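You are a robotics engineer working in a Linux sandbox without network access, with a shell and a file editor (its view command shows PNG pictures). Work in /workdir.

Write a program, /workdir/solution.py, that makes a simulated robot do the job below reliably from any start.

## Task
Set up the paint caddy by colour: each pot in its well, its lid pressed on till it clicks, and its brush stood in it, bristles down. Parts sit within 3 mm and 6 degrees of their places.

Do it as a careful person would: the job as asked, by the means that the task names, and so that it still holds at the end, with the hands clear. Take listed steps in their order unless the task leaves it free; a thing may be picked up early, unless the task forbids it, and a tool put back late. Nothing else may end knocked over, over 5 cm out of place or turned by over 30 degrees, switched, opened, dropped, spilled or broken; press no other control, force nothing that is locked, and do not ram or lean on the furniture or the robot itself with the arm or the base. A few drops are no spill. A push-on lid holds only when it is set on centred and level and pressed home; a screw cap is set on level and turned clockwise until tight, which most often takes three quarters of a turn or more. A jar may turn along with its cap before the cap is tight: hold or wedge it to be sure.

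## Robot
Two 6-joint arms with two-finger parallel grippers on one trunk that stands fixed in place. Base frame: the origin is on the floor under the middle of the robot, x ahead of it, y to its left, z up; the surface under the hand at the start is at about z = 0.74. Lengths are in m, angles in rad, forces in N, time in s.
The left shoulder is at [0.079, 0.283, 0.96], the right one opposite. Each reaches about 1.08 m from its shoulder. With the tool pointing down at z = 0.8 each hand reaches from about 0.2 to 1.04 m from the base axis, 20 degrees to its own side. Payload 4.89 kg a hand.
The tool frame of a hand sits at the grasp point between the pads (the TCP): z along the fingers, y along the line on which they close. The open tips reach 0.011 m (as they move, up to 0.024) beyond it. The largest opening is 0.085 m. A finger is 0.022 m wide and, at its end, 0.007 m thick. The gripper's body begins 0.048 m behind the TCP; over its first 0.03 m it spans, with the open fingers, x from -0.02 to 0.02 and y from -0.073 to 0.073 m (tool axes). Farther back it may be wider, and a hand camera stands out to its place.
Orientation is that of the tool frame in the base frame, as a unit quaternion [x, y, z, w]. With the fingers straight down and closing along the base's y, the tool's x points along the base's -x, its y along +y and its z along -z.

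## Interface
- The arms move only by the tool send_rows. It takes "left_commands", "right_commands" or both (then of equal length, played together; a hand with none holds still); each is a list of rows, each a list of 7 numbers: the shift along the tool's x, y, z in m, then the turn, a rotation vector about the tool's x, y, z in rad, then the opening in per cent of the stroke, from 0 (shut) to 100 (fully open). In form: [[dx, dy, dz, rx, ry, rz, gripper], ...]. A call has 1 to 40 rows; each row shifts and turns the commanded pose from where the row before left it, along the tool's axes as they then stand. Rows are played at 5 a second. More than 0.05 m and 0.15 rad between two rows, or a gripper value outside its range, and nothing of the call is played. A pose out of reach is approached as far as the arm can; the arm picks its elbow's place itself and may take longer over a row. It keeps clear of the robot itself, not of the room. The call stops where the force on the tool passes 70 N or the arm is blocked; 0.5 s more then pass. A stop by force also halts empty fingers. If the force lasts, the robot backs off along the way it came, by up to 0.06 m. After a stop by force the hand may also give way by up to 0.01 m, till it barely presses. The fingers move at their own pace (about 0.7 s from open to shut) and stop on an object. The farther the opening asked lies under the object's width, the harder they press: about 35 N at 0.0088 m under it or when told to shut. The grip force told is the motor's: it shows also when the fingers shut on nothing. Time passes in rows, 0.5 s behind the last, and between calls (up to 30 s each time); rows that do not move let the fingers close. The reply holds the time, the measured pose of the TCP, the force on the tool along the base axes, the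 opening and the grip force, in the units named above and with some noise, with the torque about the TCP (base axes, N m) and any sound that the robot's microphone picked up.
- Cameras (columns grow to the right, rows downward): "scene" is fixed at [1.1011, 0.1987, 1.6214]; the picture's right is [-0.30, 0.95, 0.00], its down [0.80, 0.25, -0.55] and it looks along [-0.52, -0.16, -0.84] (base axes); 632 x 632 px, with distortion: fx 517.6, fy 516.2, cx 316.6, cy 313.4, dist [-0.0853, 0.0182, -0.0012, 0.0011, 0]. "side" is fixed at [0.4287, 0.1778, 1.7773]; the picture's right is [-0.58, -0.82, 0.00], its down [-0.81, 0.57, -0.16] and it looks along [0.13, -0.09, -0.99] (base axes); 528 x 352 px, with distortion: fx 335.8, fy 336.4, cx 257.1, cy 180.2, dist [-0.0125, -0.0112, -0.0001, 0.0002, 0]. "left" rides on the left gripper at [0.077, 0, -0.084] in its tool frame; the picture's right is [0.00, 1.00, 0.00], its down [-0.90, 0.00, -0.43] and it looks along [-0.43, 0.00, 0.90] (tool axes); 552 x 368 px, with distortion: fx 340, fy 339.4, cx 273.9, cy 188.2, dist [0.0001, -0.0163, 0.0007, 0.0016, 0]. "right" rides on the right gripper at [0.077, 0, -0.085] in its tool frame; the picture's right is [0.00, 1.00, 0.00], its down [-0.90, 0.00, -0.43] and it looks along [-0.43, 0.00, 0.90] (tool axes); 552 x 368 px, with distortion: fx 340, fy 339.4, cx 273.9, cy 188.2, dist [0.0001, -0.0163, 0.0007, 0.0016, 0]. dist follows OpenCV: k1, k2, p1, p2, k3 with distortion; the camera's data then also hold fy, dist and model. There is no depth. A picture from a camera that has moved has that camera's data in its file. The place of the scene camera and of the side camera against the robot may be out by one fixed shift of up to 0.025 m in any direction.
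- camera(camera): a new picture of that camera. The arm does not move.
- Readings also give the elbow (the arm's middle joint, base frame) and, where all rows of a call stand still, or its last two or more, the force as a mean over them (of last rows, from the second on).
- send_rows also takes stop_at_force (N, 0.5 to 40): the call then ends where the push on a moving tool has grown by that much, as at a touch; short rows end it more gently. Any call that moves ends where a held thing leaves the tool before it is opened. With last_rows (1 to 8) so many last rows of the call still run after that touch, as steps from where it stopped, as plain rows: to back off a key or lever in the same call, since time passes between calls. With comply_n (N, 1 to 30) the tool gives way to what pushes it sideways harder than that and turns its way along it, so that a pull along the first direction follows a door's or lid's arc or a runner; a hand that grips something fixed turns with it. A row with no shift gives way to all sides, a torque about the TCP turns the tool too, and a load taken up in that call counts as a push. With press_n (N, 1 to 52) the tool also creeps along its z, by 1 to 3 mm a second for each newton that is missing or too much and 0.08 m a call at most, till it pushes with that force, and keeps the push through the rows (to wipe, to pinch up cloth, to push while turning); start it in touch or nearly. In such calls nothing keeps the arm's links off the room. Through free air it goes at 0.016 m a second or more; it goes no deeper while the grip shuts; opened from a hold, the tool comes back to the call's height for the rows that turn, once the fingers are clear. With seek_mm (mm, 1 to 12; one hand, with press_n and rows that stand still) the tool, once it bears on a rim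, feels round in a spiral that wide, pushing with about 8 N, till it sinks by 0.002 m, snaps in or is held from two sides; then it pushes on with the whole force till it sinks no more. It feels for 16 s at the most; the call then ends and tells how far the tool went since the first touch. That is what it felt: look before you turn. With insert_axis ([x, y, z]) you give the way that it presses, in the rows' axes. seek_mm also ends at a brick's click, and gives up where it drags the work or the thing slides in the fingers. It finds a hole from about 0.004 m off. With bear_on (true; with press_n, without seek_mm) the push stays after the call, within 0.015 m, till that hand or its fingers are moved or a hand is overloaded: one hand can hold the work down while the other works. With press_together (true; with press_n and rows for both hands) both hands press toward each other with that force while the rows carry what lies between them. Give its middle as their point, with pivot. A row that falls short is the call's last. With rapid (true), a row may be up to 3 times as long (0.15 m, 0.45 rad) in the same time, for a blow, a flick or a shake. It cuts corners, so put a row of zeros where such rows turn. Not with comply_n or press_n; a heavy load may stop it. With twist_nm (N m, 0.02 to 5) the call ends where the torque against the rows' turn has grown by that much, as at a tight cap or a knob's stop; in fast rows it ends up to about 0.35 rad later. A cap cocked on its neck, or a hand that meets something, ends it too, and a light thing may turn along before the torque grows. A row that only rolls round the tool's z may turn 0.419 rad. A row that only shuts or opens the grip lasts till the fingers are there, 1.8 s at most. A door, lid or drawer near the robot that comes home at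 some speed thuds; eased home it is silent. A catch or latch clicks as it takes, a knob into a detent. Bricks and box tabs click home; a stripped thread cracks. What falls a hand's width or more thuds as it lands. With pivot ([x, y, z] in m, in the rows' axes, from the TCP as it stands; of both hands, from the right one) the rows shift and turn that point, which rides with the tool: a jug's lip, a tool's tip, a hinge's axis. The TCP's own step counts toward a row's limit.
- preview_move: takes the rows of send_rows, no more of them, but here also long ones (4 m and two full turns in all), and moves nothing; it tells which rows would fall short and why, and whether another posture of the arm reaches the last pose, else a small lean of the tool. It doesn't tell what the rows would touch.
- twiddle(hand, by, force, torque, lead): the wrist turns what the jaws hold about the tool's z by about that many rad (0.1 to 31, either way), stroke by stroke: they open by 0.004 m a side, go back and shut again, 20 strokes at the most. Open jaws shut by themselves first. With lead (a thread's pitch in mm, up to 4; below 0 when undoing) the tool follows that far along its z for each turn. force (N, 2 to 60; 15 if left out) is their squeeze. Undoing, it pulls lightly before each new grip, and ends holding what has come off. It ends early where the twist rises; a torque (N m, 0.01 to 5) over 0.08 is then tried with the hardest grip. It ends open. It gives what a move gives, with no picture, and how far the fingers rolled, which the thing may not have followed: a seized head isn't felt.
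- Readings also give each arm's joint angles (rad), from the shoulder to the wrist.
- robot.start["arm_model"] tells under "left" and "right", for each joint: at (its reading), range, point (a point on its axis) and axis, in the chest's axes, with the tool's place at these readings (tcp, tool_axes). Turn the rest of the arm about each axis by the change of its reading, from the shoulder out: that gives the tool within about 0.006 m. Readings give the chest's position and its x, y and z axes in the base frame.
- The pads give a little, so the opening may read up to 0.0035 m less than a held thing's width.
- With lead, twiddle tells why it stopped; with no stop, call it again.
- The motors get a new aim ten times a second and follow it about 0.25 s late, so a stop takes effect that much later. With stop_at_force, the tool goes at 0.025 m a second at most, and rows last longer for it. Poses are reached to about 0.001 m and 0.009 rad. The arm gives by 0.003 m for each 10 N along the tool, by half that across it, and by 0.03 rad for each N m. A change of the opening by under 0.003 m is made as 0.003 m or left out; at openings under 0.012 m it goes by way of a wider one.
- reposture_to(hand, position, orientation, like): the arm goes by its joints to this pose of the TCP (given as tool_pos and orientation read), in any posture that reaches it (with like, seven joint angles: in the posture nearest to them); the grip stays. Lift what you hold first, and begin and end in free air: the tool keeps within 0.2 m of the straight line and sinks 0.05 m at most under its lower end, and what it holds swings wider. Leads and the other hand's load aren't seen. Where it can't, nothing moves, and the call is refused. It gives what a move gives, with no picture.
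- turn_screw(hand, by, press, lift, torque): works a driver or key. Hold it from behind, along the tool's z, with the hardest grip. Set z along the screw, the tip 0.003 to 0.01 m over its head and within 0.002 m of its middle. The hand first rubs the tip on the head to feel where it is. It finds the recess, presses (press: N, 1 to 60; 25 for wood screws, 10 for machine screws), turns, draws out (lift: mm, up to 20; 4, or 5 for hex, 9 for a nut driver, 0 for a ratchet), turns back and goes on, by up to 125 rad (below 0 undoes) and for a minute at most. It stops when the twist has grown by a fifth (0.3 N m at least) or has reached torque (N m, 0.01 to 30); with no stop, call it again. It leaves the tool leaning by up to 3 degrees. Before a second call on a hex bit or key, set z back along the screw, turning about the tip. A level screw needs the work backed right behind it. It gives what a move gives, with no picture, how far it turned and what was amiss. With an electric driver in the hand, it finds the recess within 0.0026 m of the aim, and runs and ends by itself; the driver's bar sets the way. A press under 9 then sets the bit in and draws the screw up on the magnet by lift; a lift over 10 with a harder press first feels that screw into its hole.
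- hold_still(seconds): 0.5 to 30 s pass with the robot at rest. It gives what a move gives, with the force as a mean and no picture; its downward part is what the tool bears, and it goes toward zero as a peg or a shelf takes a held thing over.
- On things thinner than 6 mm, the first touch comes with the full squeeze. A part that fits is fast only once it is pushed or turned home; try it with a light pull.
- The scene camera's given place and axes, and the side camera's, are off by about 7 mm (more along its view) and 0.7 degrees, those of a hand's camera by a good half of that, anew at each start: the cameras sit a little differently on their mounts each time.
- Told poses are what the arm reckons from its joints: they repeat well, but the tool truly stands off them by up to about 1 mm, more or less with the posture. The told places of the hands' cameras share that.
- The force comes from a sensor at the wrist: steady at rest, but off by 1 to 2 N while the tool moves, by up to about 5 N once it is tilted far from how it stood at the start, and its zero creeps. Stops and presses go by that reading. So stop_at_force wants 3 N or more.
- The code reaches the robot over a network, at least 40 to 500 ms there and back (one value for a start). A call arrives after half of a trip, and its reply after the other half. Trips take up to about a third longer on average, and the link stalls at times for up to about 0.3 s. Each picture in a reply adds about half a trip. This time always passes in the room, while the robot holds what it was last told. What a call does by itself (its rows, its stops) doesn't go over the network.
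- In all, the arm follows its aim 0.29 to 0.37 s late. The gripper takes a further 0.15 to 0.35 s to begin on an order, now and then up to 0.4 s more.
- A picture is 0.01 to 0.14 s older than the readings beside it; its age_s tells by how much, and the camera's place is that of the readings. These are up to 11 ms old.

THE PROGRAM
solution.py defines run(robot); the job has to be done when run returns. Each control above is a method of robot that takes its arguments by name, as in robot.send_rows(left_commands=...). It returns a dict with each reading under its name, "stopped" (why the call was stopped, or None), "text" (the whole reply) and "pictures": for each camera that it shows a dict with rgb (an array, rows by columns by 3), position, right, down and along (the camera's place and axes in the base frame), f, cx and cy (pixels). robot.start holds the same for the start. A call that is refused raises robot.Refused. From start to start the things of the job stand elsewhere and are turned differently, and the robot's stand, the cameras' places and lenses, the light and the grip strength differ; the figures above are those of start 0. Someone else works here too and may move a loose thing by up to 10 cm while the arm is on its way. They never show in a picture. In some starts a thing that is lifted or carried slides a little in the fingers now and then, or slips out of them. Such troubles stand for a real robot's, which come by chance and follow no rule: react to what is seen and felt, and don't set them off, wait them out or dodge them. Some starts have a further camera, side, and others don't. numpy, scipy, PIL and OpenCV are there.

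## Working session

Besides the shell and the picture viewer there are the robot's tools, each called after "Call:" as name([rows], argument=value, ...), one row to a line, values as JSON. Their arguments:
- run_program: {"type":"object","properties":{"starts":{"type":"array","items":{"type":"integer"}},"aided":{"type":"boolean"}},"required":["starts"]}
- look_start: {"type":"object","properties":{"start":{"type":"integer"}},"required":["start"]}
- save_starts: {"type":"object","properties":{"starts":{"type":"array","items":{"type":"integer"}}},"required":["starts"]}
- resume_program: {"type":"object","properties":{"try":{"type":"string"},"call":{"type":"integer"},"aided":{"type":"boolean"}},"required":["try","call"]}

Start 0 reads:
time: 0.0
left_tool_pos: [0.6981, 0.3744, 1.0596]
left_orientation: [0.0, 1.0, 0.0, 0.0]
left_ft_force: [0.0, 0.0, 0.0]
left_wrist_torque: [0.0, 0.0, 0.0]
left_width: 0.0851
left_grasp_force: 0.1
left_joint angles: [-0.14, 0.332, 0.0, 1.393, 1.724, 1.571, -0.141]
left_elbow: [0.1981, 0.432, 1.3619]
right_tool_pos: [0.5478, -0.1189, 1.097]
right_orientation: [0.0, 1.0, 0.0, 0.001]
right_ft_force: [0.0, 0.0, 0.0]
right_wrist_torque: [0.0, 0.0, 0.0]
right_width: 0.0851
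right_grasp_force: 0.0
right_joint angles: [0.318, 0.159, 0.0, 1.515, 1.676, 1.571, 0.318]
right_elbow: [0.1222, -0.3921, 1.3801]
chest position: [-0.0001, 0.0002, 0.96]
chest axes: [[1.0, -0.0002, 0.0], [0.0002, 1.0, 0.0], [0.0, 0.0, 1.0]]
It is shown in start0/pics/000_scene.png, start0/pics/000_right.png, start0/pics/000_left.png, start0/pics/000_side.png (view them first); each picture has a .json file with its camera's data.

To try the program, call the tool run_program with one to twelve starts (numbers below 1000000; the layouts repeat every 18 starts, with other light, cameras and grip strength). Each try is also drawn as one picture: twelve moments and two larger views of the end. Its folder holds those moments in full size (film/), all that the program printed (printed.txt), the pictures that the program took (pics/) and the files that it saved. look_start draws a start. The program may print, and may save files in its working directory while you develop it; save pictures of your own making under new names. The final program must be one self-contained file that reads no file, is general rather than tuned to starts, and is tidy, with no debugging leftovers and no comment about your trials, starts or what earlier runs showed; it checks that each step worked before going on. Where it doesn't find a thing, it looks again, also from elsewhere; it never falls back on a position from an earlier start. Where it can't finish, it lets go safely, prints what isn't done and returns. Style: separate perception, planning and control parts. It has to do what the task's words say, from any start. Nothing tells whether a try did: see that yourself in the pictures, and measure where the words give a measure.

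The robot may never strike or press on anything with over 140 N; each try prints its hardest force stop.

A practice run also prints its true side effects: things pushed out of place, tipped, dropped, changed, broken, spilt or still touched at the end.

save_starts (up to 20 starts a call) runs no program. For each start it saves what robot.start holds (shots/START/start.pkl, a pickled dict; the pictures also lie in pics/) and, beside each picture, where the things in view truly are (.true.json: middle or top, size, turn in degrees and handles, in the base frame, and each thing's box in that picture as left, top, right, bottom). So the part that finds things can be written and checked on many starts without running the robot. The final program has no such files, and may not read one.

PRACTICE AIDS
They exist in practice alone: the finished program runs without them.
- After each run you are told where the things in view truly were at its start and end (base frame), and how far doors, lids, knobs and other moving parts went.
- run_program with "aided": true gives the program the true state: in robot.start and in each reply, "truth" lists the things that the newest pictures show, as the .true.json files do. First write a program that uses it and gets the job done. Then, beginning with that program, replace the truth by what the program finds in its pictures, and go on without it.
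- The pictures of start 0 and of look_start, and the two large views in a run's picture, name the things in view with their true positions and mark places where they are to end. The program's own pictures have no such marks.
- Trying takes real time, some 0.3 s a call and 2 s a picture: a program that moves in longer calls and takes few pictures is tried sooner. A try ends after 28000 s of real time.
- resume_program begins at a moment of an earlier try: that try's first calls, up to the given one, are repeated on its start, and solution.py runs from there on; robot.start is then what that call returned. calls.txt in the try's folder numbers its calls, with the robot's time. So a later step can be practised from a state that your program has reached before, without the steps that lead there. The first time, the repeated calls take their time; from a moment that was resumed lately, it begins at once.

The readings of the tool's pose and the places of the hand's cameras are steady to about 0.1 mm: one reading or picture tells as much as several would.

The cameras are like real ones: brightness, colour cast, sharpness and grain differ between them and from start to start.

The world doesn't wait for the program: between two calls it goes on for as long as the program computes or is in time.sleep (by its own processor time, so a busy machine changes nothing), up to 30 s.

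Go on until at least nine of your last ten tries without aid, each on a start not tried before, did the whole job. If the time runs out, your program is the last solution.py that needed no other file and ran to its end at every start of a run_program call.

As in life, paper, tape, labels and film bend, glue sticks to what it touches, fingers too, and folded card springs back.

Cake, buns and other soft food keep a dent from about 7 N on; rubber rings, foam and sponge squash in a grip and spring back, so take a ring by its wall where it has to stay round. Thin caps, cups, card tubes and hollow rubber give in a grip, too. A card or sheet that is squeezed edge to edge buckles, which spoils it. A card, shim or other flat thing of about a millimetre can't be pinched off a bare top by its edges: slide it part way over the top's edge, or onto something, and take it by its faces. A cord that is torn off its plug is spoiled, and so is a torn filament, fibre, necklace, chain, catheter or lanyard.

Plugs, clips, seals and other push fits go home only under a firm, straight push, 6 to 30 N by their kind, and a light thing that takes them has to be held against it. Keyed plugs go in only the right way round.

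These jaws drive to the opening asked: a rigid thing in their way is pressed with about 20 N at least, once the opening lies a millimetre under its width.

```bash
cd /workdir; ls -laR . | head -50; cat start0/pics/*.json; nproc; free -g; python3 -c "import cv2, scipy, numpy; print(cv2.__version__, scipy.__version__, numpy.__version__)"; python3 --version
```

```text
.:
total 16
drwxr-xr-x  4 agent agent 4096 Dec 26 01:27 .
drwxr-xr-x 22 root  root  4096 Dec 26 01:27 ..
drwxr-xr-x  2 agent agent 4096 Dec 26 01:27 pics
drwxr-xr-x  3 agent agent 4096 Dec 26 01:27 start0

./pics:
total 8
drwxr-xr-x 2 agent agent 4096 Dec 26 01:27 .
drwxr-xr-x 4 agent agent 4096 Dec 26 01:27 ..

./start0:
total 12
drwxr-xr-x 3 agent agent 4096 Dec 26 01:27 .
drwxr-xr-x 4 agent agent 4096 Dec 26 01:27 ..
drwxr-xr-x 2 agent agent 4096 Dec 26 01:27 pics

./start0/pics:
total 1420
drwxr-xr-x 2 agent agent   4096 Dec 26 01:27 .
drwxr-xr-x 3 agent agent   4096 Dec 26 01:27 ..
-rw-r--r-- 1 agent agent    268 Jan  1  1970 000_left.json
-rw-r--r-- 1 agent agent 224180 Jan  1  1970 000_left.png
-rw-r--r-- 1 agent agent    274 Jan  1  1970 000_right.json
-rw-r--r-- 1 agent agent 286366 Jan  1  1970 000_right.png
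-rw-r--r-- 1 agent agent    275 Jan  1  1970 000_scene.json
-rw-r--r-- 1 agent agent 627348 Jan  1  1970 000_scene.png
-rw-r--r-- 1 agent agent    278 Jan  1  1970 000_side.json
-rw-r--r-- 1 agent agent 285756 Jan  1  1970 000_side.png
{"position": [0.622, 0.3754, 1.1441], "right": [-0.0001, 1.0, 0.0003], "down": [0.902, -0.0, 0.4317], "along": [0.4317, 0.0002, -0.902], "f": 340.0, "cx": 273.9, "cy": 188.2, "fy": 339.4, "dist": [0.0001, -0.0163, 0.0007, 0.0016, 0], "model": "radial", "age_s": 0.017}{"position": [0.4715, -0.1198, 1.1814], "right": [-0.0004, 1.0, 0.0003], "down": [0.9013, 0.0002, 0.4333], "along": [0.4333, 0.0006, -0.9013], "f": 340.0, "cx": 273.9, "cy": 188.2, "fy": 339.4, "dist": [0.0001, -0.0163, 0.0007, 0.0016, 0], "model": "radial", "age_s": 0.029}{"position": [1.1011, 0.1987, 1.6214], "right": [-0.2991, 0.9542, 0.0], "down": [0.7973, 0.25, -0.5494], "along": [-0.5242, -0.1643, -0.8356], "f": 517.6, "cx": 316.6, "cy": 313.4, "fy": 516.2, "dist": [-0.0853, 0.0182, -0.0012, 0.0011, 0], "model": "radial", "age_s": 0.115}{"position": [0.4287, 0.1778, 1.7773], "right": [-0.576, -0.8175, 0.0], "down": [-0.8073, 0.5689, -0.1569], "along": [0.1282, -0.0904, -0.9876], "f": 335.8, "cx": 257.1, "cy": 180.2, "fy": 336.4, "dist": [-0.0125, -0.0112, -0.0001, 0.0002, 0], "model": "radial", "age_s": 0.112}2
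               total        used        free      shared  buff/cache   available
Mem:               3           0           3           0           0           3
Swap:              0           0           0
4.12.0 1.16.1 2.3.5
Python 3.13.15
```

View /workdir/start0/pics/000_scene.png

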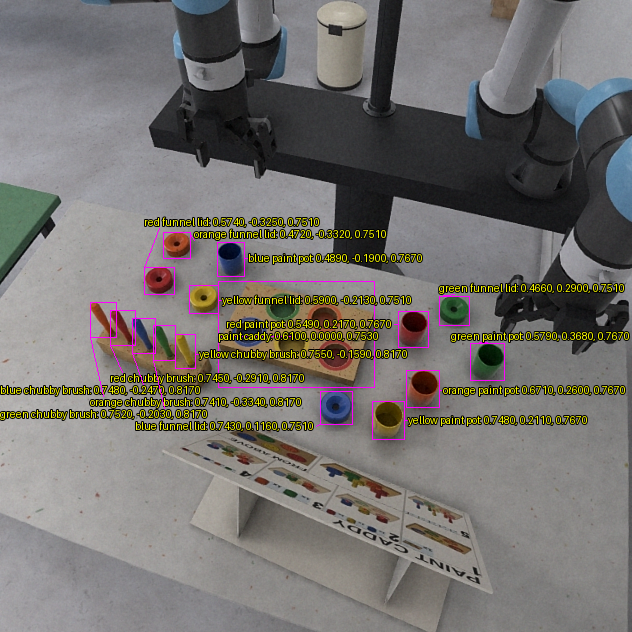

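View /workdir/start0/pics/000_right.png

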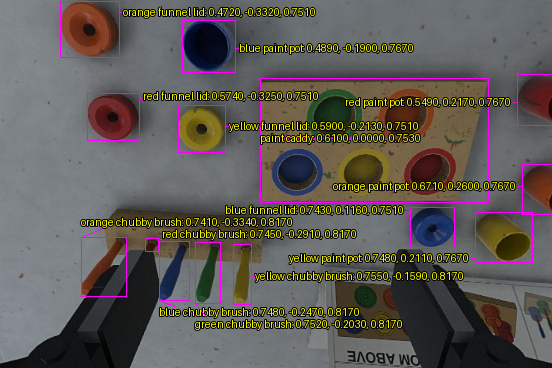

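View /workdir/start0/pics/000_left.png

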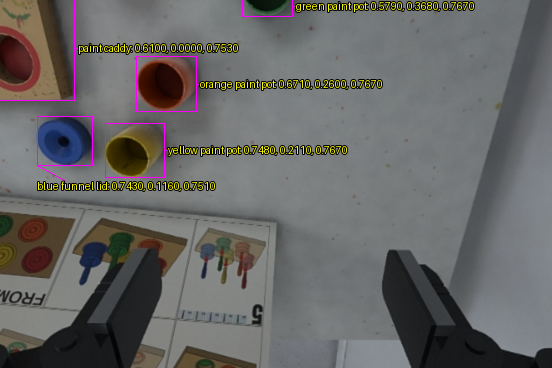

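View /workdir/start0/pics/000_side.png

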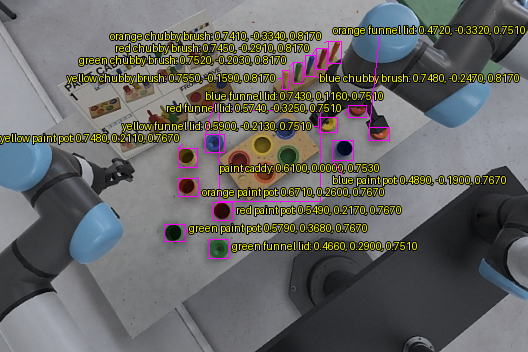

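Call:
save_starts(starts=[0,1,2,3,4,5,6,7,8,9,10,11,12,13,14,15,16,17])

```text
shots/0: start.pkl, pics/000_scene.true.json, pics/000_right.true.json, pics/000_left.true.json, pics/000_side.true.json
shots/1: start.pkl, pics/000_scene.true.json, pics/000_right.true.json, pics/000_left.true.json, pics/000_side.true.json
shots/2: start.pkl, pics/000_scene.true.json, pics/000_right.true.json, pics/000_left.true.json, pics/000_side.true.json
shots/3: start.pkl, pics/000_scene.true.json, pics/000_right.true.json, pics/000_left.true.json, pics/000_side.true.json
shots/4: start.pkl, pics/000_scene.true.json, pics/000_right.true.json, pics/000_left.true.json, pics/000_side.true.json
shots/5: start.pkl, pics/000_scene.true.json, pics/000_right.true.json, pics/000_left.true.json, pics/000_side.true.json
shots/6: start.pkl, pics/000_scene.true.json, pics/000_right.true.json, pics/000_left.true.json, pics/000_side.true.json
shots/7: start.pkl, pics/000_scene.true.json, pics/000_right.true.json, pics/000_left.true.json, pics/000_side.true.json
shots/8: start.pkl, pics/000_scene.true.json, pics/000_right.true.json, pics/000_left.true.json, pics/000_side.true.json
shots/9: start.pkl, pics/000_scene.true.json, pics/000_right.true.json, pics/000_left.true.json, pics/000_side.true.json
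shots/10: start.pkl, pics/000_scene.true.json, pics/000_right.true.json, pics/000_left.true.json, pics/000_side.true.json
shots/11: start.pkl, pics/000_scene.true.json, pics/000_right.true.json, pics/000_left.true.json, pics/000_side.true.json
shots/12: start.pkl, pics/000_scene.true.json, pics/000_right.true.json, pics/000_left.true.json, pics/000_side.true.json
shots/13: start.pkl, pics/000_scene.true.json, pics/000_right.true.json, pics/000_left.true.json, pics/000_side.true.json
shots/14: start.pkl, pics/000_scene.true.json, pics/000_right.true.json, pics/000_left.true.json, pics/000_side.true.json
shots/15: start.pkl, pics/000_scene.true.json, pics/000_right.true.json, pics/000_left.true.json, pics/000_side.true.json
shots/16: start.pkl, pics/000_scene.true.json, pics/000_right.true.json, pics/000_left.true.json, pics/000_side.true.json
shots/17: start.pkl, pics/000_scene.true.json, pics/000_right.true.json, pics/000_left.true.json, pics/000_side.true.json
```

```bash
cd /workdir; ls -R shots/0; cat shots/0/pics/000_scene.true.json; echo; python3 -c "
import pickle
d=pickle.load(open('shots/0/start.pkl','rb'))
for k,v in d.items():
    if k=='pictures':
        for c,p in v.items(): print(c,{kk:(vv if kk!='rgb' else vv.shape) for kk,vv in p.items()})
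    else: print(k,':',v)
"
```

```text
shots/0:
pics
start.pkl

shots/0/pics:
000_left.json
000_left.png
000_left.true.json
000_right.json
000_right.png
000_right.true.json
000_scene.json
000_scene.png
000_scene.true.json
000_side.json
000_side.png
000_side.true.json
{"time_s": 0.0, "things": [{"name": "paint caddy", "centre": [0.61, 0.0, 0.753], "size": [0.27, 0.16, 0.026], "yaw": -90.0, "tilt": 0, "foot_top_z": [0.74, 0.766], "box": [218, 281, 374, 387]}, {"name": "red paint pot", "centre": [0.549, 0.217, 0.767], "size": [0.05, 0.05, 0.055], "yaw": -107.0, "tilt": 0, "foot_top_z": [0.74, 0.795], "box": [398, 311, 428, 347]}, {"name": "red chubby brush", "centre": [0.745, -0.291, 0.817], "size": [0.017, 0.017, 0.142], "yaw": -95.0, "tilt": 0, "foot_top_z": [0.746, 0.888], "box": [110, 310, 135, 345]}, {"name": "yellow paint pot", "centre": [0.748, 0.211, 0.767], "size": [0.05, 0.05, 0.055], "yaw": -67.0, "tilt": 0, "foot_top_z": [0.74, 0.795], "box": [372, 401, 404, 439]}, {"name": "yellow chubby brush", "centre": [0.755, -0.159, 0.817], "size": [0.017, 0.017, 0.142], "yaw": -95.0, "tilt": 0, "foot_top_z": [0.746, 0.888], "box": [175, 334, 195, 368]}, {"name": "blue paint pot", "centre": [0.489, -0.19, 0.767], "size": [0.05, 0.05, 0.055], "yaw": -159.0, "tilt": 0, "foot_top_z": [0.74, 0.795], "box": [217, 242, 244, 276]}, {"name": "blue chubby brush", "centre": [0.748, -0.247, 0.817], "size": [0.017, 0.017, 0.142], "yaw": -95.0, "tilt": 0, "foot_top_z": [0.746, 0.888], "box": [132, 318, 155, 353]}, {"name": "orange paint pot", "centre": [0.671, 0.26, 0.767], "size": [0.05, 0.05, 0.055], "yaw": -9.0, "tilt": 0, "foot_top_z": [0.74, 0.795], "box": [406, 370, 439, 407]}, {"name": "orange chubby brush", "centre": [0.741, -0.334, 0.817], "size": [0.017, 0.017, 0.142], "yaw":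 -95.0, "tilt": 0, "foot_top_z": [0.746, 0.888], "box": [90, 302, 116, 337]}, {"name": "green paint pot", "centre": [0.579, 0.368, 0.767], "size": [0.05, 0.05, 0.055], "yaw": 83.0, "tilt": 0, "foot_top_z": [0.74, 0.795], "box": [470, 343, 504, 380]}, {"name": "green chubby brush", "centre": [0.752, -0.203, 0.817], "size": [0.017, 0.017, 0.142], "yaw": -95.0, "tilt": 0, "foot_top_z": [0.746, 0.888], "box": [153, 325, 175, 360]}, {"name": "red funnel lid", "centre": [0.574, -0.325, 0.751], "size": [0.057, 0.057, 0.022], "yaw": -125.0, "tilt": 0, "foot_top_z": [0.74, 0.762], "box": [144, 267, 174, 294]}, {"name": "yellow funnel lid", "centre": [0.59, -0.213, 0.751], "size": [0.057, 0.057, 0.022], "yaw": 164.0, "tilt": 0, "foot_top_z": [0.74, 0.762], "box": [189, 285, 218, 313]}, {"name": "blue funnel lid", "centre": [0.743, 0.116, 0.751], "size": [0.057, 0.057, 0.022], "yaw": -13.0, "tilt": 0, "foot_top_z": [0.74, 0.762], "box": [320, 391, 352, 424]}, {"name": "orange funnel lid", "centre": [0.472, -0.332, 0.751], "size": [0.057, 0.057, 0.022], "yaw": 6.0, "tilt": 0, "foot_top_z": [0.74, 0.762], "box": [163, 232, 190, 258]}, {"name": "green funnel lid", "centre": [0.466, 0.29, 0.751], "size": [0.057, 0.057, 0.022], "yaw": -84.0, "tilt": 0, "foot_top_z": [0.74, 0.762], "box": [439, 296, 469, 325]}]}
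stopped : None
text : time: 0.0
left_tool_pos: [0.6981, 0.3744, 1.0596]
left_orientation: [0.0, 1.0, 0.0, 0.0]
left_ft_force: [0.0, 0.0, 0.0]
left_wrist_torque: [0.0, 0.0, 0.0]
left_width: 0.0851
left_grasp_force: 0.1
left_joint angles: [-0.14, 0.332, 0.0, 1.393, 1.724, 1.571, -0.141]
left_elbow: [0.1981, 0.432, 1.3619]
right_tool_pos: [0.5478, -0.1189, 1.097]
right_orientation: [0.0, 1.0, 0.0, 0.001]
right_ft_force: [0.0, 0.0, 0.0]
right_wrist_torque: [0.0, 0.0, 0.0]
right_width: 0.0851
right_grasp_force: 0.0
right_joint angles: [0.318, 0.159, 0.0, 1.515, 1.676, 1.571, 0.318]
right_elbow: [0.1222, -0.3921, 1.3801]
chest position: [-0.0001, 0.0002, 0.96]
chest axes: [[1.0, -0.0002, 0.0], [0.0002, 1.0, 0.0], [0.0, 0.0, 1.0]]
time : 0.0
left_tool_pos : [0.6981, 0.3744, 1.0596]
left_orientation : [0.0, 1.0, 0.0, 0.0]
left_ft_force : [0.0, 0.0, 0.0]
left_wrist_torque : [0.0, 0.0, 0.0]
left_width : 0.0851
left_grasp_force : 0.1
left_joint angles : [-0.14, 0.332, 0.0, 1.393, 1.724, 1.571, -0.141]
left_elbow : [0.1981, 0.432, 1.3619]
right_tool_pos : [0.5478, -0.1189, 1.097]
right_orientation : [0.0, 1.0, 0.0, 0.001]
right_ft_force : [0.0, 0.0, 0.0]
right_wrist_torque : [0.0, 0.0, 0.0]
right_width : 0.0851
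right_grasp_force : 0.0
right_joint angles : [0.318, 0.159, 0.0, 1.515, 1.676, 1.571, 0.318]
right_elbow : [0.1222, -0.3921, 1.3801]
chest position : [-0.0001, 0.0002, 0.96]
chest axes : [[1.0, -0.0002, 0.0], [0.0002, 1.0, 0.0], [0.0, 0.0, 1.0]]
scene {'position': array([1.1011, 0.1987, 1.6214]), 'right': array([-0.2991,  0.9542,  0.    ]), 'down': array([ 0.7973,  0.25  , -0.5494]), 'along': array([-0.5242, -0.1643, -0.8356]), 'f': 517.6, 'cx': 316.6, 'cy': 313.4, 'fy': 516.2, 'dist': array([-0.0853,  0.0182, -0.0012,  0.0011,  0.    ]), 'model': 'radial', 'age_s': 0.115, 'rgb': (632, 632, 3)}
right {'position': array([ 0.4715, -0.1198,  1.1814]), 'right': array([-4.e-04,  1.e+00,  3.e-04]), 'down': array([9.013e-01, 2.000e-04, 4.333e-01]), 'along': array([ 4.333e-01,  6.000e-04, -9.013e-01]), 'f': 340.0, 'cx': 273.9, 'cy': 188.2, 'fy': 339.4, 'dist': array([ 0.0001, -0.0163,  0.0007,  0.0016,  0.    ]), 'model': 'radial', 'age_s': 0.029, 'rgb': (368, 552, 3)}
left {'position': array([0.622 , 0.3754, 1.1441]), 'right': array([-1.e-04,  1.e+00,  3.e-04]), 'down': array([ 0.902 , -0.    ,  0.4317]), 'along': array([ 4.317e-01,  2.000e-04, -9.020e-01]), 'f': 340.0, 'cx': 273.9, 'cy': 188.2, 'fy': 339.4, 'dist': array([ 0.0001, -0.0163,  0.0007,  0.0016,  0.    ]), 'model': 'radial', 'age_s': 0.017, 'rgb': (368, 552, 3)}
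side {'position': array([0.4287, 0.1778, 1.7773]), 'right': array([-0.576 , -0.8175,  0.    ]), 'down': array([-0.8073,  0.5689, -0.1569]), 'along': array([ 0.1282, -0.0904, -0.9876]), 'f': 335.8, 'cx': 257.1, 'cy': 180.2, 'fy': 336.4, 'dist': array([-0.0125, -0.0112, -0.0001,  0.0002,  0.    ]), 'model': 'radial', 'age_s': 0.112, 'rgb': (352, 528, 3)}
arm_model : {'left': {'at': [-0.14032, 0.33144, 0.0, 1.39347, 1.72456, 1.57062, -0.14102], 'range': [[-2.96706, 2.96706], [-1.65806, 1.95477], [0.0, 0.0], [0.03491, 2.86234], [-1.15192, 4.76475], [-2.96706, 2.96706], [-3.05433, 3.05433]], 'point': [[0.06, 0.42, 0.0], [0.0793, 0.2834, 0.0], [0.0793, 0.2834, 0.0], [0.1979, 0.4324, 0.4019], [0.5815, 0.4866, 0.3417], [0.5992, 0.3608, 0.3417], [0.6982, 0.3748, 0.2417]], 'axis': [[0.0, 0.0, -1.0], [-0.1398, 0.9902, 0.0], [0.0, 0.0, 0.0], [-0.1398, 0.9902, 0.0], [0.1398, -0.9902, 0.0], [0.9902, 0.1398, -0.0004], [0.0003, 0.0002, 1.0]], 'slides': [False, False, False, False, False, False, False], 'tcp': [0.6982, 0.3748, 0.0996], 'tool_axes': [[-1.0, 0.0007, 0.0003], [0.0007, 1.0, -0.0002], [-0.0003, -0.0002, -1.0]]}, 'right': {'at': [0.3173, 0.15917, 0.0, 1.51564, 1.67639, 1.57132, 0.31748], 'range': [[-2.96706, 2.96706], [-1.65806, 1.95477], [0.0, 0.0], [0.03491, 2.86234], [-1.15192, 4.76475], [-2.96706, 2.96706], [-3.05433, 3.05433]], 'point': [[0.06, -0.42, 0.0], [0.0169, -0.2889, 0.0], [0.0169, -0.2889, 0.0], [0.1218, -0.3923, 0.4196], [0.4922, -0.2707, 0.3789], [0.4526, -0.15, 0.3789], [0.5478, -0.1188, 0.279]], 'axis': [[0.0, 0.0, 1.0], [-0.312, 0.9501, 0.0], [0.0, 0.0, 0.0], [-0.312, 0.9501, 0.0], [0.312, -0.9501, 0.0], [-0.9501, -0.312, -0.0015], [0.0015, 0.0, -1.0]], 'slides': [False, False, False, False, False, False, False], 'tcp': [0.548, -0.1188, 0.137], 'tool_axes':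 [[-1.0, 0.0002, -0.0015], [0.0002, 1.0, 0.0], [0.0015, 0.0, -1.0]]}}
```

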